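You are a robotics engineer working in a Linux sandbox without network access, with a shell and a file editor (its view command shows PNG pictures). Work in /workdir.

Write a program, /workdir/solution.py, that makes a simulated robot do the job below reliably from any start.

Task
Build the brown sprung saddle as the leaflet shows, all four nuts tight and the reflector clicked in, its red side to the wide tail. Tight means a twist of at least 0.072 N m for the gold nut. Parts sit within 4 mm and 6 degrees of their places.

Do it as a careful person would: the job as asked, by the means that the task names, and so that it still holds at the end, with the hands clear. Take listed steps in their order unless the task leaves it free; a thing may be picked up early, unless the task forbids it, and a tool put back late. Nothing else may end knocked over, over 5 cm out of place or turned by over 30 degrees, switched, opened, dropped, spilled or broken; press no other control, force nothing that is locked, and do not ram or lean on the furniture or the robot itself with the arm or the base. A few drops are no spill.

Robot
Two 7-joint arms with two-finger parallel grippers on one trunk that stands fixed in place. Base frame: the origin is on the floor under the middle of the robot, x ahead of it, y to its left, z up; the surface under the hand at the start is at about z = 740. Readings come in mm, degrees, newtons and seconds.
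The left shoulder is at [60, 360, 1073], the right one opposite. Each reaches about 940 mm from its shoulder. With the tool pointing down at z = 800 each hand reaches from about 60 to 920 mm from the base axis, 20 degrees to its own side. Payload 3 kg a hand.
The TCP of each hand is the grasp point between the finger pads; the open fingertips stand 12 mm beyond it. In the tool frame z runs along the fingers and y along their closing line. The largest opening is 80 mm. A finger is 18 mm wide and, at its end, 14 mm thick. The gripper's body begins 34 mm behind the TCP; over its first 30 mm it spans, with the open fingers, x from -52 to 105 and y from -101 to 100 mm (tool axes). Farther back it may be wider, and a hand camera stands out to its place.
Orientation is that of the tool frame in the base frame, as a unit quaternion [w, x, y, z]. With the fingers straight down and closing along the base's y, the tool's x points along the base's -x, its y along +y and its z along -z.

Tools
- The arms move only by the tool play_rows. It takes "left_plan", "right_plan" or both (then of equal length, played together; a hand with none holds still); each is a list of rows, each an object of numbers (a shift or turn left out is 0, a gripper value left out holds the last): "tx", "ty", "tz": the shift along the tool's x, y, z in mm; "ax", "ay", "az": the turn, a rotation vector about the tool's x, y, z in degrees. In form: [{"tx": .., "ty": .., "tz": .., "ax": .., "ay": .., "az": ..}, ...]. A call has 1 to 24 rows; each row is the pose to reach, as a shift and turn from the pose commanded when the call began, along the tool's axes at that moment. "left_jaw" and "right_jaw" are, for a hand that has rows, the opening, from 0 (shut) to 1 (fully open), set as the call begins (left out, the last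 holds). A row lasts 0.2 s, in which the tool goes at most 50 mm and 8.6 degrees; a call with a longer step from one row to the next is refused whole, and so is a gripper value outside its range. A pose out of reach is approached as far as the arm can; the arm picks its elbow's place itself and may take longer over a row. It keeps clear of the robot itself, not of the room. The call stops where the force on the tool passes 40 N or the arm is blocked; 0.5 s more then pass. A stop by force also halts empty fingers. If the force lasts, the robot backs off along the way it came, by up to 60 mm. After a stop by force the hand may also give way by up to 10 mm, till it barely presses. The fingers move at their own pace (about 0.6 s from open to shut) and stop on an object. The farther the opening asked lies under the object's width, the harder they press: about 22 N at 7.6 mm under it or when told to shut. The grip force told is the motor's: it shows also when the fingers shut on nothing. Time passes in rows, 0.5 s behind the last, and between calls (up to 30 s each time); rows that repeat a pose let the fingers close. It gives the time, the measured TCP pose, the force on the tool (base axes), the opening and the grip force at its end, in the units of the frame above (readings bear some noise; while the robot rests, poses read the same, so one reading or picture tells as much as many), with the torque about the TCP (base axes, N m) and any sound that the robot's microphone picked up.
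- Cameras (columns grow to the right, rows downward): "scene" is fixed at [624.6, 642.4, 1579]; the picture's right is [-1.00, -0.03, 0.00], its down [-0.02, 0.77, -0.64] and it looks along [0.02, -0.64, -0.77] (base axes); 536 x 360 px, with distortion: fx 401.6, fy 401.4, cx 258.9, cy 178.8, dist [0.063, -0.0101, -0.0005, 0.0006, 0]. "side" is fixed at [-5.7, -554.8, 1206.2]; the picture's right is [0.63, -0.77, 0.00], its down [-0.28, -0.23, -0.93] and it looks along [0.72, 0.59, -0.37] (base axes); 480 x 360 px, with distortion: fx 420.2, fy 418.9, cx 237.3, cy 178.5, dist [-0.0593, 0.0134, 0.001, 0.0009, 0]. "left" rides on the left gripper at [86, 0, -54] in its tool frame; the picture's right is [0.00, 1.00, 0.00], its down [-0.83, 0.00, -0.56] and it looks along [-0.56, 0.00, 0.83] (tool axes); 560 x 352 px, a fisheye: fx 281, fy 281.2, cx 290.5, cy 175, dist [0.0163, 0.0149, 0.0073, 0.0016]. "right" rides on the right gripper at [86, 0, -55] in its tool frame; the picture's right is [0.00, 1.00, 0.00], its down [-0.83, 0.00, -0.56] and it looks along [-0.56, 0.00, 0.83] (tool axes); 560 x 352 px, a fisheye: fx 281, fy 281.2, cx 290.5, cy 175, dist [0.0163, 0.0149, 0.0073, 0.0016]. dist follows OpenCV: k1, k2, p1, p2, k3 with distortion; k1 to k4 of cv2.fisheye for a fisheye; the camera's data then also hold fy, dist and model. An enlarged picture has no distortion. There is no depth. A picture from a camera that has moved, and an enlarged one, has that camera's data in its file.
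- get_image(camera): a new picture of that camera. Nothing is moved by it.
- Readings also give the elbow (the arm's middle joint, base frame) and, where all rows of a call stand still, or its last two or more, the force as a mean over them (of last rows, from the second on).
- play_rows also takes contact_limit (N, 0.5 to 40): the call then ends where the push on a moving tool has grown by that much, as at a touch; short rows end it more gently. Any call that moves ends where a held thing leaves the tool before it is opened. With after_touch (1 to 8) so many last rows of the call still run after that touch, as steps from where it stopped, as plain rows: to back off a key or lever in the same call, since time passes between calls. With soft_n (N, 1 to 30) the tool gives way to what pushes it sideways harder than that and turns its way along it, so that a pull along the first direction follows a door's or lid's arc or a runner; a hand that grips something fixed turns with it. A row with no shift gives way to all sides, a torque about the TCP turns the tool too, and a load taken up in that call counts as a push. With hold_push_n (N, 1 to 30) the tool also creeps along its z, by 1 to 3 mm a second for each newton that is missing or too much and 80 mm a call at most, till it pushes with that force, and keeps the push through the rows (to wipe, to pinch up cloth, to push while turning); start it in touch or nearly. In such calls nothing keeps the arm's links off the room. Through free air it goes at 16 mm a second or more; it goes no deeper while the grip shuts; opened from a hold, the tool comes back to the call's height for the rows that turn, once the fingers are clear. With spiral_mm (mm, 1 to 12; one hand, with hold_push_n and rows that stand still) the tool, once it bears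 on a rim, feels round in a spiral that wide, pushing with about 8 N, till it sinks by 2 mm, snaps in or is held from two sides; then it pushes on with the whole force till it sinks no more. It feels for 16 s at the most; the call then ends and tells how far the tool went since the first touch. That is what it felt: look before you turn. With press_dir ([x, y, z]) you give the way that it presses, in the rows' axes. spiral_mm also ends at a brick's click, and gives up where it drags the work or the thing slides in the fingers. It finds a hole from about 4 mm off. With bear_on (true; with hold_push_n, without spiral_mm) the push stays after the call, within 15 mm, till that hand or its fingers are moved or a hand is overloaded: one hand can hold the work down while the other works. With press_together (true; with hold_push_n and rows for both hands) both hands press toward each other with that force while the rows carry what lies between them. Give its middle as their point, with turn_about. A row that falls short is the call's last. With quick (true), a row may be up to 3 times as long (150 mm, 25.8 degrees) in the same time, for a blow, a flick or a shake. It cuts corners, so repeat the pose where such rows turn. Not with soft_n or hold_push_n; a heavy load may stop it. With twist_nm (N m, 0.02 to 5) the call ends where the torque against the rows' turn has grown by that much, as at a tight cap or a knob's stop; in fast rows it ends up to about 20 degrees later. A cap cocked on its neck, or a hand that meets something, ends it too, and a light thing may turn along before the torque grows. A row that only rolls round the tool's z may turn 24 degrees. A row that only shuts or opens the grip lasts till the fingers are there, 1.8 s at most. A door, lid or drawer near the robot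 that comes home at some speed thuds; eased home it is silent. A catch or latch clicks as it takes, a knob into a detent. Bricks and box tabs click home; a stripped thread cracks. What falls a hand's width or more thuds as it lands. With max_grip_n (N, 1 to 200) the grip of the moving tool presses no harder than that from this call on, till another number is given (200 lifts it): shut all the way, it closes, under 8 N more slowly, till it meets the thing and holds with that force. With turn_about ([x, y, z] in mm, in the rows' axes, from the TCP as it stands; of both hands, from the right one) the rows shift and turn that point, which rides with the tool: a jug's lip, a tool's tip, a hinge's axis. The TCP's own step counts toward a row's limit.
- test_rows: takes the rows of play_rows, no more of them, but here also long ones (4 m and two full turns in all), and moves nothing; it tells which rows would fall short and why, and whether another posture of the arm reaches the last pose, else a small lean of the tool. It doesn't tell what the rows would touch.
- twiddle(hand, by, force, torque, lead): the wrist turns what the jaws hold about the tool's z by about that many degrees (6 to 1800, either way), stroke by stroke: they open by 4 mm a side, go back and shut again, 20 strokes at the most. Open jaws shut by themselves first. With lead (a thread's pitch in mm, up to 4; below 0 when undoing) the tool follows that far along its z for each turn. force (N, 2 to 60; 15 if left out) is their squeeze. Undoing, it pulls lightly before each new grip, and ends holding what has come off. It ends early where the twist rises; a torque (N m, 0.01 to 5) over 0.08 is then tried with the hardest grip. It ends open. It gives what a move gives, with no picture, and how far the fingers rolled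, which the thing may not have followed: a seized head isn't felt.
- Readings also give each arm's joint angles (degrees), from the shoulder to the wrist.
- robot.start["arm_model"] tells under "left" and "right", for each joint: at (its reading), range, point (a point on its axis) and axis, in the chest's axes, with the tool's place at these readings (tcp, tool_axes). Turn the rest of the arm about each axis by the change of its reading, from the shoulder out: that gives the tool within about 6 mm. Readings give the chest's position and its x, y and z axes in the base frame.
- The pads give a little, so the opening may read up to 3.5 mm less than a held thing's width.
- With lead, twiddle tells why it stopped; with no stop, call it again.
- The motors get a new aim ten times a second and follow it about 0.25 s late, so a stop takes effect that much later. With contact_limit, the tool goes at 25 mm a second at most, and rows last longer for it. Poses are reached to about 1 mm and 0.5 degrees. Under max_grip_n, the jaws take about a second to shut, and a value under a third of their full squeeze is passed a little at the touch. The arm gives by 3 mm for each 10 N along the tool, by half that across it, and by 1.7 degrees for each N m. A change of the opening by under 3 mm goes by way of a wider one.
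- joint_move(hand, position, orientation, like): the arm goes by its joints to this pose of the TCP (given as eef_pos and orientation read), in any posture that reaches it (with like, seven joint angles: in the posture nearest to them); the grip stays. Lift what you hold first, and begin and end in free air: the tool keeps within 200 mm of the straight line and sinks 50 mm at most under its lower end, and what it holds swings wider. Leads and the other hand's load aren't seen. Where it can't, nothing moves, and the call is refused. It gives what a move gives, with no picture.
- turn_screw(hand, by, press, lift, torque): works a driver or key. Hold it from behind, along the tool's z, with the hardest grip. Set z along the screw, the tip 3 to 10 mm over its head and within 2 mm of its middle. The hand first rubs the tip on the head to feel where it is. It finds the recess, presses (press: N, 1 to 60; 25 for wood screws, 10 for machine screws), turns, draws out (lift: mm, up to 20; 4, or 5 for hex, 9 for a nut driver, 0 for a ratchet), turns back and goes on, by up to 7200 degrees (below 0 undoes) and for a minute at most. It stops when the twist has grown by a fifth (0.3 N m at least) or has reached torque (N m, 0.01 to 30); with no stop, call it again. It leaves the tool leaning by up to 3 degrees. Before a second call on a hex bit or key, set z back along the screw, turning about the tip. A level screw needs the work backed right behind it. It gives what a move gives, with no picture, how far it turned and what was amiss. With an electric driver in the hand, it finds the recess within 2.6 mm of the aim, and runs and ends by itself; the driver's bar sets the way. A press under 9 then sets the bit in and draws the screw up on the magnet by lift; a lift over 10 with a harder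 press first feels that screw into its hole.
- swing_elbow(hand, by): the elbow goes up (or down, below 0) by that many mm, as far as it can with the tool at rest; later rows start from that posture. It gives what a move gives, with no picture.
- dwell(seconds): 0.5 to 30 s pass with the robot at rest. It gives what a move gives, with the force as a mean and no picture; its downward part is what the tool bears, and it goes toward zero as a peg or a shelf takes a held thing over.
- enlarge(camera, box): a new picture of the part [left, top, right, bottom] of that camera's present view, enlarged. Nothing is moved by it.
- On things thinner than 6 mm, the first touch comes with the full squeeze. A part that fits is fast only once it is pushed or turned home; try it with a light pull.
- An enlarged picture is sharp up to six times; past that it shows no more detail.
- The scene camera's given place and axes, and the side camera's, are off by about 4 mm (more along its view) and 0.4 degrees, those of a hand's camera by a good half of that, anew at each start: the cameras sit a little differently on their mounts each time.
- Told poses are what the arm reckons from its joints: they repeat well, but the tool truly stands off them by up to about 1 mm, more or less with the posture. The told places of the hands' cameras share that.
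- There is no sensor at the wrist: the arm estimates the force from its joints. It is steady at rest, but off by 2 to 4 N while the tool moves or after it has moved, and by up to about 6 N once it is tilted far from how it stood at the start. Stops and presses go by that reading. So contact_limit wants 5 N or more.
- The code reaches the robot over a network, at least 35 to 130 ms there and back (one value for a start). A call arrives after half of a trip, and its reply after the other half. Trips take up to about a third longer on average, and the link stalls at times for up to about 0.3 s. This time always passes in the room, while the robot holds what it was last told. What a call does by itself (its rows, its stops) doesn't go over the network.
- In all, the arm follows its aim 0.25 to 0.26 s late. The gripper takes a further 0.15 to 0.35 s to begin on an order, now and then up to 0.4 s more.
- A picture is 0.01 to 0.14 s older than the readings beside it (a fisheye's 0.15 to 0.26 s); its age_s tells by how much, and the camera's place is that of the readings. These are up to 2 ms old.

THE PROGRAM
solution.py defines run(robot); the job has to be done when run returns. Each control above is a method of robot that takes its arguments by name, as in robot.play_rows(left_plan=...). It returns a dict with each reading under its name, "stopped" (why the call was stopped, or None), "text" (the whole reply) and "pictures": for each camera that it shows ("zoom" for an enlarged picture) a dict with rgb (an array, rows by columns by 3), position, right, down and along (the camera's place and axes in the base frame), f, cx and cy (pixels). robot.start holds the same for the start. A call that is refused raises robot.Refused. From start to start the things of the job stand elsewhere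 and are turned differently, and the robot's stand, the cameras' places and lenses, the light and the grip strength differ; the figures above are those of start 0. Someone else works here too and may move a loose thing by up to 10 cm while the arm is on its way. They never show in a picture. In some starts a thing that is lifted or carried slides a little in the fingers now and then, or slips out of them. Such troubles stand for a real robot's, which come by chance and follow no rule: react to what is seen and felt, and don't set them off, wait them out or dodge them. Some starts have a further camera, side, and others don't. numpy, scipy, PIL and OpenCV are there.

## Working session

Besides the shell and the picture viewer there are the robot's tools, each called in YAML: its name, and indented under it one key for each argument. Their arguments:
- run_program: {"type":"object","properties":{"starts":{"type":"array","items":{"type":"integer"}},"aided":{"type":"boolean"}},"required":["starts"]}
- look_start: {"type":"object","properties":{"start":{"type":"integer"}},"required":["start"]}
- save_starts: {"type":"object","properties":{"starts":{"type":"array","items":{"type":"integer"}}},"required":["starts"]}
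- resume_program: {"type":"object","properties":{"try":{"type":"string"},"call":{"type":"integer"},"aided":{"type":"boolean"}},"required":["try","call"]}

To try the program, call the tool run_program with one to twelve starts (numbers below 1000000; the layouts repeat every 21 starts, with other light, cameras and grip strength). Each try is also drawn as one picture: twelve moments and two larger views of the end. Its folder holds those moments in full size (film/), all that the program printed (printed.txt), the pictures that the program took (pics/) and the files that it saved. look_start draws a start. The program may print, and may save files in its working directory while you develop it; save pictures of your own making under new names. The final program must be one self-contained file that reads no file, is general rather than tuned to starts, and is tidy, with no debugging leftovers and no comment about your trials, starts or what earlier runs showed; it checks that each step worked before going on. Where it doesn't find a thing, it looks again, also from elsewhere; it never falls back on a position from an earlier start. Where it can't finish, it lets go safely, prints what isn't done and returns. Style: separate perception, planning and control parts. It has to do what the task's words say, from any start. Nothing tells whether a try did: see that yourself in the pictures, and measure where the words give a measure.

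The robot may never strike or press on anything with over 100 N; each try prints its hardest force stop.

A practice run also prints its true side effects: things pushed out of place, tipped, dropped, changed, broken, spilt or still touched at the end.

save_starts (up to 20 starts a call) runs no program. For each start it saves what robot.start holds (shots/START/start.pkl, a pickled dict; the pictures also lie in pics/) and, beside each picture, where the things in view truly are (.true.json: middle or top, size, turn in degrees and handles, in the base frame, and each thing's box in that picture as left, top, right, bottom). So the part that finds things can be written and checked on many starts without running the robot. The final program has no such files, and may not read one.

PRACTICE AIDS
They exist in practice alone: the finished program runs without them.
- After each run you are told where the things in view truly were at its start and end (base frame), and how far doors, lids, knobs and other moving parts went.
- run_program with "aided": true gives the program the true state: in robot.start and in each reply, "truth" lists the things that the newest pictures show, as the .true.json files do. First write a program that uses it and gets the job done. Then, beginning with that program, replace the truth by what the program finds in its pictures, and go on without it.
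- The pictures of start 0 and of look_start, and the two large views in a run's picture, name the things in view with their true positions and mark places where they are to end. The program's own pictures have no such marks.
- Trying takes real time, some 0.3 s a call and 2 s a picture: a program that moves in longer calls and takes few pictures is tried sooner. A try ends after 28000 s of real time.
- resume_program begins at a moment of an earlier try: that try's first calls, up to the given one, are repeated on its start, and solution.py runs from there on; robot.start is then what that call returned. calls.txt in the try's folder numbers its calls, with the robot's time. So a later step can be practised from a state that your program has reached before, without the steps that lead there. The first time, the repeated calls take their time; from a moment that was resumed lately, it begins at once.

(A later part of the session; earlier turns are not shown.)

```bash
cd /workdir; cat src/00_head.py src/10_model.py src/12_things.py
```

```text
"""Builds the sprung saddle: springs, caps, rail frame, nuts and reflector, in the leaflet's order.

The file has four parts: the shapes of the things, perception, planning and control.
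Lengths are in mm and angles in degrees; poses are 4 x 4 matrices in the robot's base frame.
"""
import functools
import itertools

import cv2
import numpy as np
from scipy.spatial import ConvexHull
from scipy.spatial.transform import Rotation

UP = np.array([0.0, 0.0, 1.0])
DOWN = np.diag([-1.0, 1.0, -1.0, 1.0])  # a tool that points down and closes along y


def unit(v):
    v = np.asarray(v, float)
    return v / np.maximum(np.linalg.norm(v, axis=-1, keepdims=True), 1e-9)


def pose(at=(0, 0, 0), turn=(0, 0, 0)):
    """The pose at a place, turned by a rotation vector or a rotation matrix."""
    T = np.eye(4)
    T[:3, :3] = turn if np.ndim(turn) == 2 else Rotation.from_rotvec(turn, degrees=True).as_matrix()
    T[:3, 3] = at
    return T


def spin(degrees):
    return pose(turn=(0, 0, degrees))


def tipped(degrees):
    return pose(turn=(0, degrees, 0))


def inverse(T):
    return np.linalg.inv(T)


def carry(T, points):
    """Points given in the frame T, expressed in T's parent frame."""
    return np.asarray(points, float) @ T[:3, :3].T + T[:3, 3]


def shifted(T, by):
    return pose(by) @ T


def rotvec(T):
    return Rotation.from_matrix(T[:3, :3]).as_rotvec(degrees=True)


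def angle(a, b):
    return float(np.degrees(np.arccos(np.clip(unit(a) @ unit(b), -1, 1))))


def heading(v):
    return float(np.degrees(np.arctan2(v[1], v[0])))


def wrapped(degrees, period=360.0):
    return (degrees + period / 2) % period - period / 2


def distance(A, B):
    return float(np.linalg.norm(A[:3, 3] - B[:3, 3]))


def twist_between(A, B):
    return float(np.linalg.norm(rotvec(inverse(A) @ B)))


def swing(a, b):
    """The smallest turn that brings direction a onto direction b."""
    axis = np.cross(a, b)
    if np.linalg.norm(axis) < 1e-9:
        axis = np.cross(a, [0.6, 0.8, 0.1])
    return pose(turn=unit(axis) * angle(a, b))


# ======================================================================================================================
# Shapes: what the things look like, as edges that a camera can find
# ======================================================================================================================

ANY, YELLOW, DARK, RED, BRIGHT, GLINT = range(6)  # what lies on the inner side of an edge; GLINT is a shine along a wire


def ring(radius, z, sides=32, centre=(0, 0), phase=0.0):
    a = np.radians(phase) + np.arange(sides) * 2 * np.pi / sides
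    return np.c_[centre[0] + radius * np.cos(a), centre[1] + radius * np.sin(a), np.full(sides, float(z))]


def lathe(profile, sides=32, centre=(0, 0)):
    """The corners of a turned body, from (radius, height) pairs."""
    return np.vstack([ring(r, z, sides, centre) for r, z in profile])


def block(xs, ys, zs):
    return np.array(list(itertools.product(xs, ys, zs)), float)


def around(centre, radius):
    """Points on a ball."""
    return centre + radius * unit([p for p in itertools.product((-1, 0, 1), repeat=3) if any(p)])


def along(a, b, spacing):
    n = max(1, int(round(np.linalg.norm(b - a) / spacing)))
    return a + np.outer((np.arange(n) + 0.5) / n, b - a)


def faces_of(corners):
    """The distinct face planes of the corners' convex hull, as outward normal and offset."""
    return np.unique(np.round(ConvexHull(corners).equations, 5), axis=0)


def behind_faces(planes, points, eye, slack=0.15):
    """Which points are hidden from the eye by the convex body with these face planes."""
    start = points @ planes[:, :3].T + planes[:, 3] + slack
    rate = (eye - points) @ planes[:, :3].T
    t = -start / np.where(np.abs(rate) < 1e-9, 1e-9, rate)
    enter = np.where(rate < 0, t, 0).max(1)
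    leave = np.where(rate >= 0, t, 1).min(1)
    return np.maximum(enter, 0) < np.minimum(leave, 1)


def off_segment(points, a, b):
    """How far each point lies from the segment between a and b."""
    share = np.clip((points - a) @ (b - a) / ((b - a) @ (b - a)), 0, 1)
    return np.linalg.norm(points - a - np.outer(share, b - a), axis=1)


class Shape:
    """A thing made of convex bodies, lines drawn on them and round wires."""

    def __init__(self, spacing):
        self.spacing = spacing
        self.edges = np.empty((0, 14))  # point, tangent, the two faces' normals, kind as outline, kind as crease
        self.wires = np.empty((0, 8))  # point, tangent, radius, kind
        self.bodies = []  # the face planes and the corners of each

    def _add(self, a, b, n1, n2, outline, crease):
        points = along(a, b, self.spacing)
        rest = np.r_[unit(b - a), n1, n2, outline, crease]
        self.edges = np.vstack([self.edges, np.c_[points, np.tile(rest, (len(points), 1))]])

    def body(self, corners, outline=-1, crease=-1, keep=None):
        """Adds a convex body, with edges of the given kinds (-1 for none) wherever keep accepts their middle."""
        hull = ConvexHull(corners)
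        self.bodies.append((faces_of(corners), corners))
        for i, (simplex, neighbours) in enumerate(zip(hull.simplices, hull.neighbors)):
            for k, j in enumerate(neighbours):
                n1, n2 = hull.equations[i, :3], hull.equations[j, :3]
                a, b = corners[np.delete(simplex, k)]
                if j > i and n1 @ n2 < 0.99999 and max(outline, crease) >= 0 and (keep is None or keep((a + b) / 2)):
                    self._add(a, b, n1, n2, outline, crease if n1 @ n2 < 0.82 else -1)
        return self

    def line(self, points, facing, kind=ANY, closed=True):
        """Adds a line on a face; seen from that face's side, the inner side lies to the left of its run."""
        points = np.asarray(points, float)
        for a, b in list(zip(points, np.roll(points, -1, 0)))[:None if closed else -1]:
            outward = 0.01 * unit(np.cross(b - a, facing))
            self._add(a, b, facing + outward, facing + outward, -1, kind)
        return self

    def wire(self, points, radius, kind=ANY):
        for a, b in zip(points[:-1], points[1:]):
            middles = along(np.asarray(a, float), np.asarray(b, float), self.spacing)
            rest = np.r_[unit(np.subtract(b, a)), radius, kind]
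            self.wires = np.vstack([self.wires, np.c_[middles, np.tile(rest, (len(middles), 1))]])
        return self

    def corners(self):
        return np.vstack([corners for _, corners in self.bodies] + [self.wires[:, :3]])

    def balls(self):
        """The middle and radius of a ball round each body."""
        middles = [corners.mean(0) for _, corners in self.bodies]
        radii = [np.linalg.norm(corners - m, axis=1).max() for (_, corners), m in zip(self.bodies, middles)]
        return np.reshape(middles, (-1, 3)), np.array(radii)

    def hides(self, points, eye):
        """Which points this shape hides from the eye; all in the shape's own frame."""
        hidden = np.zeros(len(points), bool)
        if not len(points):
            return hidden
        middle = points.mean(0)
        spread = np.linalg.norm(points - middle, axis=1).max()
        for k in np.flatnonzero(off_segment(self.balls[0], middle, eye) < self.balls[1] + spread):
            hidden |= behind_faces(self.bodies[k][0], points, eye)
        wires = self.wires[off_segment(self.wires[:, :3], middle, eye) < self.wires[:, 6] + spread]
        if len(wires):
            rays, centres = unit(points - eye), wires[:, :3] - eye
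            depth = rays @ centres.T
            miss = (centres ** 2).sum(1) - depth ** 2
            nearer = depth < np.linalg.norm(points - eye, axis=1)[:, None] - wires[:, 6]
            hidden |= (nearer & (miss < (0.9 * wires[:, 6]) ** 2)).any(1)
        return hidden

    def contour(self, eye):
        """The edges seen from the eye: points, tangents, outward normals across the line of sight, and kinds."""
        E, W = self.edges, self.wires
        sight = eye - E[:, :3]
        front1, front2 = (E[:, 6:9] * sight).sum(1) > 0, (E[:, 9:12] * sight).sum(1) > 0
        kinds = np.where(front1 != front2, E[:, 12], np.where(front1, E[:, 13], -1))
        E, sight, kinds = E[kinds >= 0], sight[kinds >= 0], kinds[kinds >= 0]
        normals = unit(np.cross(E[:, 3:6], sight))
        mean = E[:, 6:9] + E[:, 9:12]
        drawn = (E[:, 6:9] == E[:, 9:12]).all(1, keepdims=True)
        outward = np.where(drawn, np.cross(E[:, 3:6], sight), mean)
        normals *= np.sign((normals * outward).sum(1))[:, None]
        W = np.vstack([W, W[W[:, 7] != GLINT] * [1, 1, 1, -1, -1, -1, 1, 1]])
        across = unit(np.cross(W[:, 3:6], eye - W[:, :3]))
        points = np.vstack([E[:, :3], W[:, :3] + across * W[:, 6:7] * (W[:, 7:] != GLINT)])
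        tangents, normals = np.vstack([E[:, 3:6], W[:, 3:6]]), np.vstack([normals, across])
        kinds = np.r_[kinds, W[:, 7]].astype(int)
        seen = ~self.hides(points, eye)
        return points[seen], tangents[seen], normals[seen], kinds[seen]


# The saddle's frame lies on its white floor, with x toward the nose; the board's frame coincides with it at the start.
TABLE_TOP = 740.0  # in the base frame
TABLE, BOARD, STUD_TOP, SOCKET = -90.0, -78.0, 67.0, -108.0
STUDS = [(-60.0, 55.0), (-60.0, -55.0), (58.0, 33.0), (58.0, -33.0)]
PITCH, THREAD_START, NUT_SEAT = 1.25, 70.6, 63.0  # a nut's middle when it meets its stud, and when it is home
HALF_OUTLINE = [(-145, 12), (-138, 42), (-120, 72), (-100, 90), (-60, 109), (-25, 115), (10, 110), (50, 96), (100, 72),
                (130, 52), (141, 34), (143, 12)]
OUTLINE = np.array([(x, -y, 0.0) for x, y in HALF_OUTLINE] + [(x, y, 0.0) for x, y in HALF_OUTLINE[::-1]])


def shell_shape(rim_kind=-1):
    """The saddle's body with its brown rim."""
    rim = OUTLINE - 10.5 * unit(np.cross(np.roll(OUTLINE, -1, 0) - np.roll(OUTLINE, 1, 0), UP))
    layers = [OUTLINE * share + z * UP for share, z in ((0.97, -2), (1.0, -18), (0.88, -50), (0.55, -75))]
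    return Shape(6).body(np.vstack(layers)).wire(np.vstack([rim, rim[:1]]), 10.5, rim_kind)


def studs_shape():
    """What stands on the saddle's floor: the four studs on their bosses, and the reflector's socket."""
    shape = Shape(1.5)
    for stud, boss in zip(STUDS, (15.4, 15.4, 11.15, 11.15)):
        shape.body(lathe([(4, 8), (4, STUD_TOP - 1.6), (3, STUD_TOP)], 16, stud), ANY, keep=lambda m: m[2] > 9)
        shape.body(lathe([(boss, 0), (boss, 4.1), (boss - 2.7, 8)], 24, stud), ANY, ANY, keep=lambda m: m[2] > 4)
    shape.body(block((SOCKET - 7.2, SOCKET + 7.2), (-16.3, 16.3), (0, 10)), ANY, ANY, keep=lambda m: m[2] > 9)
    return shape.line(block((SOCKET - 4.35, SOCKET + 4.35), (-13.3, 13.3), (10,))[[0, 2, 3, 1]], UP, DARK)


def board_shape():
    """The work board with its jig posts, pegs and rests."""
    shape = Shape(6).body(block((-160, 160), (-360, 360), (TABLE, BOARD)))
    for side in (1, -1):
        for x, y in ((-115, 90), (65, 104)):
            shape.body(lathe([(8, BOARD), (8, -16)], 12, (x, side * y)))
    for x0, x1 in ((3, 34), (123, 150)):
        shape.body(block((x0, x1), (165, 326), (BOARD, BOARD + 9)))
    for peg in ((-41, 186), (-41, 260), (-50, -185), (-50, -250)):
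        shape.body(lathe([(8, BOARD), (8, BOARD + 6)], 12, peg))
    for post in itertools.product((10, 62), (-190, -245)):
        shape.body(lathe([(5, BOARD), (5, BOARD + 12)], 12, post))
    return shape.body(block((115, 134), (-233, -197), (BOARD, BOARD + 9)))


def leaflet_shape():
    """The leaflet on its stand; the frame lies on the table under the middle of its lower edge."""
    sheet = np.array([(0, 211, 9), (0, -211, 9), (150, -211, 269), (150, 211, 269)], float)
    stand = np.vstack([sheet + (0.5, 0, 0), sheet * (1, 1, 0) + (0.5, 0, 0)])
    return Shape(12).body(stand).line(sheet, unit((-260, 0, 150)), BRIGHT)


def spring_shape(radius):
    turns = np.linspace(-2.5, 2.5, 101)
    heights = np.interp(turns, [-2.5, -1.73, 1.73, 2.5], [-21.4, -18.4, 18.4, 21.4])
    around = 2 * np.pi * (turns + 2.5)
    return Shape(2.5).wire(np.c_[radius * np.cos(around), radius * np.sin(around), heights], 2.25, GLINT)


def cap_shape(radius, spigot):
    shape = Shape(1.5).body(lathe([(radius, -1.4), (radius, 5.1), (radius - 0.9, 6)]), YELLOW, ANY)
    shape.body(lathe([(spigot, -6), (spigot, -1.4)]), ANY, ANY, keep=lambda m: m[2] < -2)
    return shape.line(ring(4.5, 6, 20), UP).line(ring(4.5, -6, 20)[::-1], -UP)


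def nut_shape():
    """The flanged nut, with a pair of flats facing along y."""
    shape = Shape(0.8).body(lathe([(8.7, -4), (8.7, -3.33), (6.5, -2.2)], 24), YELLOW)
    shape.body(np.vstack([ring(13.1 / np.sqrt(3), z, 6) for z in (-3.5, 3.6)]), YELLOW, ANY)
    return shape.line(ring(4.2, 3.6, 20), UP).line(ring(4.2, -4, 20)[::-1], -UP)


def rail_shape():
    shape = Shape(2.0).wire([(59, -21, 0), (59, 21, 0)], 2.8, DARK)
    for side in (1, -1):
        for eye in ((-59, 55 * side), (59, 33 * side)):
            loop = ring(8.2, 0, 20, eye)
            shape.wire(np.vstack([loop, loop[:1]]), 2.8, DARK)
        for run in ([(-62.5, 43.5, 0), (-69.8, 20, 0), (-69.8, 0, 0)],
                    [(-51.1, 46, 0.4), (-43.5, 37.2, 0.9), (-26.8, 21.4, 11.7), (28.3, 21.4, 11.7), (43.1, 24, 0.8)]):
            shape.wire(np.array(run) * (1, side, 1), 2.8, DARK)
    return shape


def reflector_shape():
    """The reflector, tab down, with its red side toward -x."""
    shape = Shape(1.2).body(np.vstack([around(c, 2.5) for c in block((-2.7, 2.7), (-25.3, 25.3), (-5.4, 17.5))]), DARK)
    tab = [block((-3.3, 3.3), (-12.6, 12.6), (-18.8, -7.9)), block((-2.1, 2.1), (-11.4, 11.4), (-20,))]
    shape.body(np.vstack(tab), DARK)
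    return shape.line(block((-6,), (25.7, -25.7), (-6.6, 18))[[0, 2, 3, 1]], np.array([-1.0, 0, 0]), RED)


SHELL, RIM, STUDS_SHAPE, WORK_BOARD, LEAFLET = shell_shape(), shell_shape(RED), studs_shape(), board_shape(), leaflet_shape()

# The hand, in the tool's frame.
FINGERTIP, WIDEST = 12.0, 80.0
FINGERS_BOX, SURVEY_BOX = (140, 220, 440, 352), (100, 0, 480, 270)  # parts of the hand camera's picture
MOUNT = pose((85.7, 0, -54.6), np.array([[0, -0.8268, -0.5625], [1, 0, 0], [0, -0.5625, 0.8268]]))
PALM = [np.vstack([block((-17, 17), (-103, 103), (-34,)), block((-32, 32), (-103, 103), (-110,))]),
        np.vstack([block((-52, -27), (-16, 16), (z,)) for z in (-42, -82)]),
        np.vstack([block((72, 108), (-13, 13), (-43,)), block((25, 108), (-13, 13), (-100,))])]


def finger_blocks(inner, outer):
    """The space that a finger sweeps between two openings, as the pad's and the shank's eight corners."""
    near, far = inner / 2, outer / 2
    return (np.vstack([block((-9, 9), (near, far + 14), (z,)) for z in (FINGERTIP, -7)]),
            np.vstack([block((-10, 10), (near + 4, far + 19), (-7,)), block((-11, 11), (near + 8, far + 27), (-38,))]))


@functools.lru_cache(maxsize=None)
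def hand_shape(opening):
    """What the hand hides from its own camera."""
    shape = Shape(5).body(PALM[0] + (3, 0, 1))
    for side, corners in itertools.product((1, -1), finger_blocks(opening, opening)):
        shape.body(np.vstack([corners + c for c in block((-1, 1.5), (-0.5, 2), (-1.5, 1))]) * (1, side, 1))
    return shape


def pads_shape(opening):
    """The dark pads' outline as the camera sees it, about the camera's place."""
    shape = Shape(0.5)
    runs = [((10.07, 1.5, 8.81), (10.07, 7.5, 8.81)), ((10.19, 8.13, 6.51), (10.86, 8.03, -6.55)),
            ((10.89, 6.69, -6.81), (-5.84, 6.72, -6.77)), ((-5.84, 6.2, -6.77), (-5.84, 1.0, -6.77))]
    for side, run in itertools.product((1, -1), runs):
        ends = (np.array(run) + (0, opening / 2, 0)) * (1, side, 1) - MOUNT[:3, 3]
        shape.line(ends[::-side], np.array([0.6, 0, -0.8]), DARK, closed=False)
    return shape


def grip_pose(turn, lean, height, past=0.0, aside=0.0):
    """The tool's pose in a part's frame: it closes across the part's axis, its tips reaching past that height on it."""
    if past == 0:  # a leaning pad's low corner is kept from sinking far
        aside = np.clip(aside + lean / 8, -5, 5)
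    return spin(turn) @ pose((0, 0, height), (0, lean, 0)) @ DOWN @ pose((aside, 0, past - FINGERTIP))


def grips(width, turns, leans, holds, lean_cost=0.1):
    """The ways to grip a part, as (pose, width, cost); a hold is (height, past, aside, cost)."""
    holds = [(grip_pose(0, lean, *hold), cost + min(abs(lean), 45) * lean_cost)
             for lean, (*hold, cost) in itertools.product(leans, holds)]
    return [(spin(turn) @ grip, width, cost) for turn in turns for grip, cost in holds]


def both_ways(*angles):
    return (0, *angles, *(-a for a in angles))


class Kind:
    """A sort of loose part: how it looks, how it comes to rest, how it is gripped and where it belongs."""

    turns = None  # for a part that may sit at any turn about its axis: at how many turns its grips are listed
    wobble, whirl = 6, 0  # how far, in tilt and in turn, it may lie off a guess
    tolerance = 0.25  # how closely its edges follow its shape
    faintest, doubtful = 0.2, 0.1  # the least score on a chart, and the least support, that may be such a part
    skews = ()  # turns of the hand against a grip that the closing fingers take out by turning the part
    steepest = 0.28  # how far from level the fingers may close on it, as a sine
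    stands = (0,)  # in which of its rests it may be put down for a new grip
    presses, overshoot, slack = (12, 12), 2.5, 2.5  # the forces that seat it, how far to aim below, how high it may stay

    def __init__(self, name, shape, radius, rests, holds, seats, bulk=None):
        self.name, self.shape, self.bulk, self.radius = name, shape, bulk or shape, radius
        self.rests = [pose((0, 0, height), turn) for turn, height in rests]
        self.grips, self.widths, self.costs = (np.array(column) for column in zip(*holds))
        self.seats = [pose(seat) for seat in seats]

    def variants(self, rest):
        """Turns of the part that leave its top view as it is, but not its edges."""
        return [pose()]

    def aliases(self, at):
        """The poses that stand for the same lie of the part."""
        return [at]

    def landmarks(self, seat):
        """Points on the saddle that a view must take in for lining the part up with its seat."""
        return around(np.r_[seat[:2, 3], STUD_TOP - 10], 20)


class Spring(Kind):
    look, entry, turns, whirl, tolerance, faintest = GLINT, STUD_TOP, 36, 35, 0.6, 0.1
    skews, stands, slack = [(roll, 0, 0) for roll in both_ways(8, 15)[1:]], (0, 1), 3.5

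    def __init__(self, name, radius, studs):
        holds = grips(2 * radius, range(0, 360, 10), both_ways(10, 20, 30, 38, 45, 52, 64, 77, 90),
                      [(13, 9.5, 0, 0), (2, 6, 0, 1), (16, 6, 0, 2)])
        super().__init__(name, spring_shape(radius - 2.45), radius, [((0, 0, 0), 23), ((0, 90, 0), radius)], holds,
                         [(x, y, 23) for x, y in studs], Shape(5).body(lathe([(radius, -23), (radius, 23)], 16)))

    def variants(self, rest):
        return [spin(turn) for turn in (0, 120, 240)]

    def aliases(self, at):
        return sorted([at, at @ pose(turn=(180, 0, 0))], key=lambda T: -T[2, 2])

    def landmarks(self, seat):
        return np.vstack([super().landmarks(seat), around(np.r_[seat[:2, 3], 5], 20)])


class Cap(Kind):
    look, entry, turns, wobble, faintest = YELLOW, 26, 36, 18, 0.25
    steepest = 0.45

    def __init__(self, name, radius, spigot, studs):
        holds = [(height, 0, aside, cost + abs(aside) / 4) for height, cost in ((-1.2, 0), (1, 1.5)) for aside in both_ways(4)]
        super().__init__(name, cap_shape(radius, spigot), radius, [((0, 0, 0), 6), ((0, 180, 0), 6)],
                         grips(2 * radius, range(0, 360, 10), both_ways(7, 14, 21, 28, 35, 42), holds),
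                         [(x, y, 47) for x, y in studs])


class Rail(Kind):
    look, entry, wobble, whirl, faintest, doubtful = DARK, 14, 2, 5, 0.2, 0.25

    def __init__(self):
        super().__init__("rail frame", rail_shape(), 70, [((0, 0, 0), 3), ((180, 0, 0), 14)],
                         grips(48.6, (0, 180), both_ways(10, 20, 30), [(11.7, 14, 0, 0), (11.7, 8, 0, 1)]), [(-1, 0, 56)])

    def landmarks(self, seat):
        return np.vstack([around(np.r_[stud, STUD_TOP - 10], 14) for stud in STUDS])


class Nut(Kind):
    look, entry, turns, wobble, whirl, faintest = YELLOW, 8, 6, 3, 15, 0.08
    presses, overshoot, slack = (8, 8), 5.0, 2.0

    def __init__(self):
        holds = grips(13.0, range(0, 360, 60), both_ways(7, 14, 21), [(-1.5, 0, 0, 0)], 0.25)
        super().__init__("nut", nut_shape(), 8.7, [((0, 0, 0), 4), ((0, 180, 0), 4)], holds, [(x, y, NUT_SEAT) for x, y in STUDS])

    def variants(self, rest):
        return [spin(0), spin(30)]


class Reflector(Kind):
    look, entry, whirl, faintest, doubtful = DARK, 10, 12, 0.2, 0.25
    skews, stands = [(roll, 0, yaw) for roll in both_ways(8, 15) for yaw in both_ways(14)][1:], (0, 1)
    presses, overshoot, slack = (18, 24), 9.0, 1.5

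    def __init__(self):
        leans = both_ways(10, 20, 30, 38, 45, 52)
        shallow = [(height, past, aside, cost) for height, past, cost in ((8, 1, 1.5), (13, 3, 3)) for aside in (5, -5)]
        holds = (grips(55.6, (0, 180), leans, [(9, 9, 0, 0), (13, 5, 0, 1.5)] + shallow)
                 + grips(55.6, (0, 180), both_ways(64, 77, 90, 103, 116, 128)[1:], [(6, 2.5, 0, 0)] + shallow[:2])
                 + grips(11.5, (90, 270), leans, [(9, 9, 0, 3), (14, 5, 0, 4)]))
        super().__init__("reflector", reflector_shape(), 22, [((0, 0, 0), 20), ((0, 90, 0), 5.5), ((0, -90, 0), 6)], holds,
                         [(SOCKET, 0, 20)])

    def variants(self, rest):
        return [spin(0), spin(180)] if rest == 0 else [pose(turn=(turn, 0, 0)) for turn in range(0, 360, 90)]

    def landmarks(self, seat):
        return around(np.r_[SOCKET, 0, 5], 25)


WIDE_SPRING, SLIM_SPRING = Spring("wide spring", 21.4, STUDS[:2]), Spring("slim spring", 17.0, STUDS[2:])
LARGE_CAP, SMALL_CAP = Cap("large cap", 21.4, 14.0, STUDS[:2]), Cap("small cap", 17.0, 10.2, STUDS[2:])
RAIL, NUT, REFLECTOR = Rail(), Nut(), Reflector()
KINDS = [WIDE_SPRING, SLIM_SPRING, LARGE_CAP, SMALL_CAP, RAIL, NUT, REFLECTOR]  # in the leaflet's order
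```

```bash
cd /workdir; cat src/20_view.py src/24_scene.py
```

```text
# ======================================================================================================================
# Perception
# ======================================================================================================================

class Lens:
    """A camera at one place: maps between points and pixels."""

    def __init__(self, frame, picture):
        self.frame = frame  # its axes are right, down and along
        self.eye = frame[:3, 3]
        self.f = np.array([picture["f"], picture.get("fy", picture["f"])])
        self.centre = np.array([picture["cx"], picture["cy"]]) - 0.5
        self.model, self.dist = picture.get("model"), picture.get("dist")
        self.size = np.array(picture["rgb"].shape[1::-1])

    def pixels(self, points):
        local = (np.atleast_2d(points) - self.eye) @ self.frame[:3, :3]
        k = self.dist
        if self.model == "fisheye":
            r = np.maximum(np.hypot(local[:, 0], local[:, 1]), 1e-9)
            a = np.arctan2(r, local[:, 2])
            flat = local[:, :2] * (a * np.polyval([k[3], k[2], k[1], k[0], 1], a * a) / r)[:, None]
        else:
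            flat = local[:, :2] / np.maximum(local[:, 2:], 1e-3)
            if self.model is not None:
                r2 = np.minimum((flat ** 2).sum(1, keepdims=True), 2.0)
                flat = flat * (1 + k[0] * r2 + k[1] * r2 ** 2)
        return flat * self.f + self.centre

    def covers(self, pixels, margin=2):
        return ((pixels >= margin) & (pixels <= self.size - 1 - margin)).all(-1)


class View(Lens):
    """A picture with its camera, and with the shapes that are known to stand in the way."""

    def __init__(self, frame, picture, screens=()):
        super().__init__(frame, picture)
        self.picture, self.rgb, self.screens = picture, picture["rgb"], list(screens)
        self._blurred = {}

    def moved(self, T):
        """The same view, told in another frame."""
        view = View(T @ self.frame, self.picture, [(shape, T @ at) for shape, at in self.screens])
        view._blurred = self._blurred
        return view

    def sees(self, points, screens=()):
        seen = self.covers(self.pixels(points))
        for shape, at in self.screens + list(screens):
            back = inverse(at)
            seen[seen] = ~shape.hides(carry(back, points[seen]), carry(back, self.eye))
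        return seen

    def sample(self, pixels, blur):
        """The colours at a two-dimensional array of pixels."""
        blur = round(2 ** (round(2 * np.log2(blur)) / 2), 2)
        if blur not in self._blurred:
            self._blurred[blur] = cv2.GaussianBlur(self.rgb.astype(np.float32), (0, 0), blur)
        return cv2.remap(self._blurred[blur], pixels.astype(np.float32), None, cv2.INTER_LINEAR,
                         borderMode=cv2.BORDER_REPLICATE)


def yellowness(rgb):
    warm = np.minimum(rgb[..., 0], rgb[..., 1])
    return (warm - rgb[..., 2]) / (warm + rgb[..., 2] + 20.0)


def redness(rgb):
    cool = np.maximum(rgb[..., 1], rgb[..., 2])
    return (rgb[..., 0] - cool) / (rgb[..., 0] + cool + 20.0)


class EdgeScan:
    """The edges that one view shows along short lines across a shape's contour."""

    HALF = 20  # samples to each side

    def __init__(self, shape, at, view, reach, screens):
        points, tangents, normals, kinds = shape.contour(carry(inverse(at), view.eye))
        points, tangents, normals = carry(at, points), tangents @ at[:3, :3].T, normals @ at[:3, :3].T
        seen = view.sees(points, screens) if len(points) else np.zeros(0, bool)
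        points, tangents, normals, kinds = points[seen], tangents[seen], normals[seen], kinds[seen]
        self.count = len(points)
        if not self.count:
            return
        self.pixels = pixels = view.pixels(points)
        run = unit(view.pixels(points + 0.1 * tangents) - pixels)
        out = (view.pixels(points + 0.1 * normals) - pixels) / 0.1
        across = run[:, ::-1] * [1, -1]
        scale = (across * out).sum(1)
        self.across = across = across * np.sign(scale)[:, None]
        self.scale = np.maximum(np.abs(scale), 1e-3)
        self.step = max(reach * np.median(self.scale) / self.HALF, 0.6)
        self.slopes = np.c_[normals, np.radians(np.cross(points - at[:3, 3], normals))]  # mm outward per mm or degree
        self.strength, self.offset = self._edges(view, pixels, run, across, kinds, shape.spacing)

    def _edges(self, view, pixels, run, across, kinds, spacing):
        """For each sample of each line: how clear an edge peaks there, and its exact offset in mm."""
        steps = np.arange(-self.HALF - 2, self.HALF + 3)
        lines = pixels[:, None] + across[:, None] * (steps * self.step)[:, None]
        blur = max(0.7 * self.step, 0.8)
        aside = run[:, None] * np.clip(0.35 * spacing * np.median(self.scale), 1.0, 4.0)
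        strips = [view.sample(lines + k * aside, blur) for k in (-1, 0, 1)]
        rgb = sum(strips) / 3
        gain = 1.25 * np.hypot(blur, 1.0) / self.step

        def rise(values):
            return (values[:, 2:] - values[:, :-2]) * gain

        light = rise(np.log(rgb + 15))
        askew = np.abs(np.log((strips[2] + 15) / (strips[0] + 15))[:, 1:-1]).mean(2)
        askew *= gain * self.step / np.linalg.norm(aside[0, 0])
        contrast = np.choose(kinds[:, None], [np.sqrt((light ** 2).mean(2)) / 0.07, -rise(yellowness(rgb)) / 0.12,
                                              light.mean(2) / 0.12, -rise(redness(rgb)) / 0.12, -light.mean(2) / 0.07,
                                              self._shine(view, lines[:, 1:-1]) / 0.1 if GLINT in kinds else 0])
        before, here, after = contrast[:, :-2], contrast[:, 1:-1], contrast[:, 2:]
        peak = (here > before) & (here >= after) & (here > 0) & view.covers(lines[:, 2:-2], 0)
        straight = np.where(kinds[:, None] == ANY, 1 / (1 + (askew[:, 1:-1] / (0.07 * np.abs(here) + 1e-6)) ** 4), 1)
        strength = peak * straight * here ** 2 / (1 + here ** 2) * (0.8 + 0.2 * np.minimum(here / 8, 1))
        fine = np.where(peak, 0.5 * (before - after) / np.minimum(before - 2 * here + after, -1e-9), 0)
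        return strength, (steps[2:-2] + fine) * self.step / self.scale[:, None]

    def _shine(self, view, lines):
        """How much brighter than its surroundings a strip as wide as a spring's wire is."""
        scale = np.median(self.scale)
        fine, coarse = (np.log(view.sample(lines, max(k * scale, 0.3 * k)).mean(2) + 15) for k in (0.9, 2.3))
        return fine - coarse

    def reward(self):
        """For each sample of each line, how much better than by chance an edge would lie there."""
        spread = np.zeros_like(self.strength)
        for k in range(-3, 4):
            spread = np.maximum(spread, np.roll(np.pad(self.strength, ((0, 0), (3, 3))), k, 1)[:, 3:-3] * np.exp(-k * k / 4))
        return np.pad(spread - spread.mean(1, keepdims=True), ((0, 0), (1, 1)))

    def nearest(self, expected, tolerance):
        """For each line, the offset of the likeliest edge near the expected one, and its weight."""
        width = np.maximum(tolerance, 0.8 / self.scale)[:, None]
        weights = self.strength * np.exp(-0.5 * ((self.offset - expected[:, None]) / width) ** 2)
        best, rows = weights.argmax(1), np.arange(self.count)
        return self.offset[rows, best], weights[rows, best]


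class Fit:
    """A pose found for a shape, with the share of its contour that the pictures bear out."""

    def __init__(self, at, support, count):
        self.at, self.support, self.count = at, support, count


def nudged(at, delta):
    return pose(at[:3, 3] + delta[:3], pose(turn=delta[3:])[:3, :3] @ at[:3, :3])


def search_shift(scans, freedom, drift):
    """The shift and turn, within about its freedom, that lays the contours best on the scans' edges."""
    random = np.random.default_rng(0)
    reward = np.vstack([scan.reward() for scan in scans]).astype(np.float32)
    slopes = np.vstack([scan.slopes * (scan.scale / scan.step)[:, None] for scan in scans]).astype(np.float32)
    chosen = random.permutation(len(reward))[:400]
    reward, slopes = reward[chosen], slopes[chosen]
    rows = np.arange(len(reward)) * reward.shape[1]
    kept, noise = np.zeros((1, 6)), random.standard_normal((1500, 6)) * freedom
    for _ in range(7):
        tries = np.vstack([kept, kept[random.integers(len(kept), size=len(noise))] + noise])
        index = np.clip(np.rint(tries.astype(np.float32) @ slopes.T) + EdgeScan.HALF + 1, 0, reward.shape[1] - 1)
        gain = reward.ravel()[index.astype(np.int32) + rows].mean(1) - drift(tries)
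        kept = tries[np.argsort(-gain)[:25]]
        noise = random.standard_normal((500, 6)) * np.abs(noise).mean(0) * 0.7
    return kept[0]


def fit_shape(shape, guess, views, freedom, reach, screens=(), tolerance=0.25):
    """Lays a shape on the edges of the views.

    freedom gives how far the guess may be off, along and about the base axes; reach is how far its contour may be off.
    """
    freedom = np.maximum(np.asarray(freedom, float), 1e-4)
    at, first_reach = guess, reach

    def scanned(width):
        return [scan for scan in (EdgeScan(shape, at, view, width, screens) for view in views) if scan.count]

    def strayed():
        return np.r_[at[:3, 3] - guess[:3, 3], rotvec(at @ inverse(guess))]

    while reach > 5 * tolerance:
        scans, so_far = scanned(reach), strayed()
        if not scans:
            return Fit(guess, 0.0, 0)
        at = nudged(at, search_shift(scans, freedom * (reach / first_reach) ** 0.7,
                                     lambda tries: 0.003 * (((tries + so_far) / freedom) ** 2).sum(1)))
        reach /= 2.2
    for width in (2.5 * tolerance, 1.5 * tolerance, tolerance):
        scans = scanned(6 * tolerance)
        if not scans:
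            return Fit(guess, 0.0, 0)
        slopes, so_far, delta = np.vstack([scan.slopes for scan in scans]), strayed(), np.zeros(6)
        for _ in range(4):
            offsets, weights = np.hstack([scan.nearest(scan.slopes @ delta, width) for scan in scans])
            weighted = slopes * weights[:, None] / (3 * tolerance) ** 2
            delta = np.linalg.solve(weighted.T @ slopes + np.diag(freedom ** -2.0),
                                    weighted.T @ offsets - so_far / freedom ** 2)
        at = nudged(at, delta)
    return Fit(at, float(weights.mean()), len(weights))


def disc(radius):
    return cv2.getStructuringElement(cv2.MORPH_ELLIPSE, (2 * radius + 1, 2 * radius + 1))


class Relief:
    """A height map with a cell for each square millimetre."""

    def __init__(self, corner, heights):
        self.corner, self.heights = np.round(corner[:2]), heights.astype(np.float32)
        self._grown = {0: self.heights}

    def with_things(self, things):
        relief = Relief(self.corner, self.heights)
        for shape, at in things:
            for planes, corners in shape.bodies:
                relief._paint_body(planes @ inverse(at), carry(at, corners))
            for centre, radius in zip(carry(at, shape.wires[:, :3]), shape.wires[:, 6]):
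                cells, x, y = relief._patch(centre - radius, centre + radius)
                inside = radius ** 2 - (x - centre[0]) ** 2 - (y - centre[1]) ** 2
                np.maximum(cells, centre[2] + np.sqrt(np.abs(inside)), out=cells, where=inside > 0)
        return relief

    def _patch(self, low, high):
        i0, j0 = np.clip(np.ceil(low[:2] - self.corner).astype(int), 0, self.heights.shape)
        i1, j1 = np.clip(np.floor(high[:2] - self.corner).astype(int) + 1, 0, self.heights.shape)
        return self.heights[i0:i1, j0:j1], self.corner[0] + np.arange(i0, i1)[:, None], self.corner[1] + np.arange(j0, j1)

    def _paint_body(self, planes, corners):
        cells, x, y = self._patch(corners.min(0), corners.max(0))
        top, bottom = np.full(cells.shape, np.inf), np.full(cells.shape, -np.inf)
        for a, b, c, d in planes:
            z = -(a * x + b * y + d) / (c if abs(c) > 1e-4 else 1e-4)
            top, bottom = (np.minimum(top, z), bottom) if c >= -1e-4 else (top, np.maximum(bottom, z))
        np.maximum(cells, top, out=cells, where=top >= bottom, casting="unsafe")

    def under(self, points, within=0):
        """The greatest height within a distance of each point."""
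        if within not in self._grown:
            kernel = disc(within) if within < 12 else np.ones((2 * within - 3,) * 2, np.uint8)
            self._grown[within] = cv2.dilate(self.heights, kernel)
        i, j = (np.clip(np.rint(points[..., k] - self.corner[k]), 0, self.heights.shape[k] - 1).astype(np.int32)
                for k in (0, 1))
        return self._grown[within][i, j]


class Part:
    """A part at a pose, with how well the pictures bear that out."""

    def __init__(self, kind, at, support=1.0):
        self.kind, self.at, self.support = kind, at, support
        self.close = False  # whether it has been seen from close by


class Scene:
    """What is known of the work place."""

    def __init__(self, saddle, leaflet):
        self.board, self.saddle, self.leaflet = saddle, saddle, leaflet
        self.loose = []  # parts in the base frame
        self.fitted = []  # parts in the saddle's frame
        table = Relief(saddle[:2, 3] - (400, 600), np.full((900, 1200), saddle[2, 3] + TABLE))
        self.ground = table.with_things([(Shape(5).body(WORK_BOARD.bodies[0][1]), saddle), (SHELL, saddle)])
        self.fixtures = self.ground.with_things([(WORK_BOARD, saddle)])

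    def furniture(self):
        return [(WORK_BOARD, self.board), (SHELL, self.saddle)] + [(LEAFLET, self.leaflet)] * (self.leaflet is not None)

    def parts(self, *without):
        return ([(part.kind.bulk, part.at) for part in self.loose if part not in without]
                + [(part.kind.bulk, self.saddle @ part.at) for part in self.fitted if part not in without])

    def relief(self, *without):
        return self.fixtures.with_things(self.furniture()[2:] + [(STUDS_SHAPE, self.saddle)] + self.parts(*without))

    def relief_for(self, seat):
        """The relief for setting a part on a seat: a cap's own spring is no wider than the cap, and so not in the way."""
        return self.relief(*(part for part in self.fitted if isinstance(part.kind, Spring) and distance(part.at, seat) < 25))

    def screens(self, *without):
        """What may stand between a camera and a part."""
        return self.furniture()[1:] + self.parts(*without)

    def on(self, kind, seat):
        """The part of this kind that has been put on a seat, or None."""
        return next((part for part in self.fitted if part.kind is kind and distance(part.at, seat) < 15), None)

    def take_in(self, found):
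        """Notes parts that have just been seen, in place of what was thought to lie there."""
        for part in found:
            there = [old for old in self.loose if distance(old.at, part.at) < 0.6 * (old.kind.radius + part.kind.radius)
                     and RAIL not in {old.kind} ^ {part.kind}]
            if part.close or not any(old.close and old.support > part.support for old in there):
                self.loose = [old for old in self.loose if old not in there] + [part]

    def fallen(self, part):
        """A guess at where a part has gone that fell from its pose."""
        return Part(part.kind, pose((*part.at[:2, 3], self.ground.under(part.at[:3, 3]))) @ part.kind.rests[0], 0.0)

    def missing(self, kind):
        """How many of a kind are not on the saddle yet."""
        return len(kind.seats) - sum(part.kind is kind for part in self.fitted)
```

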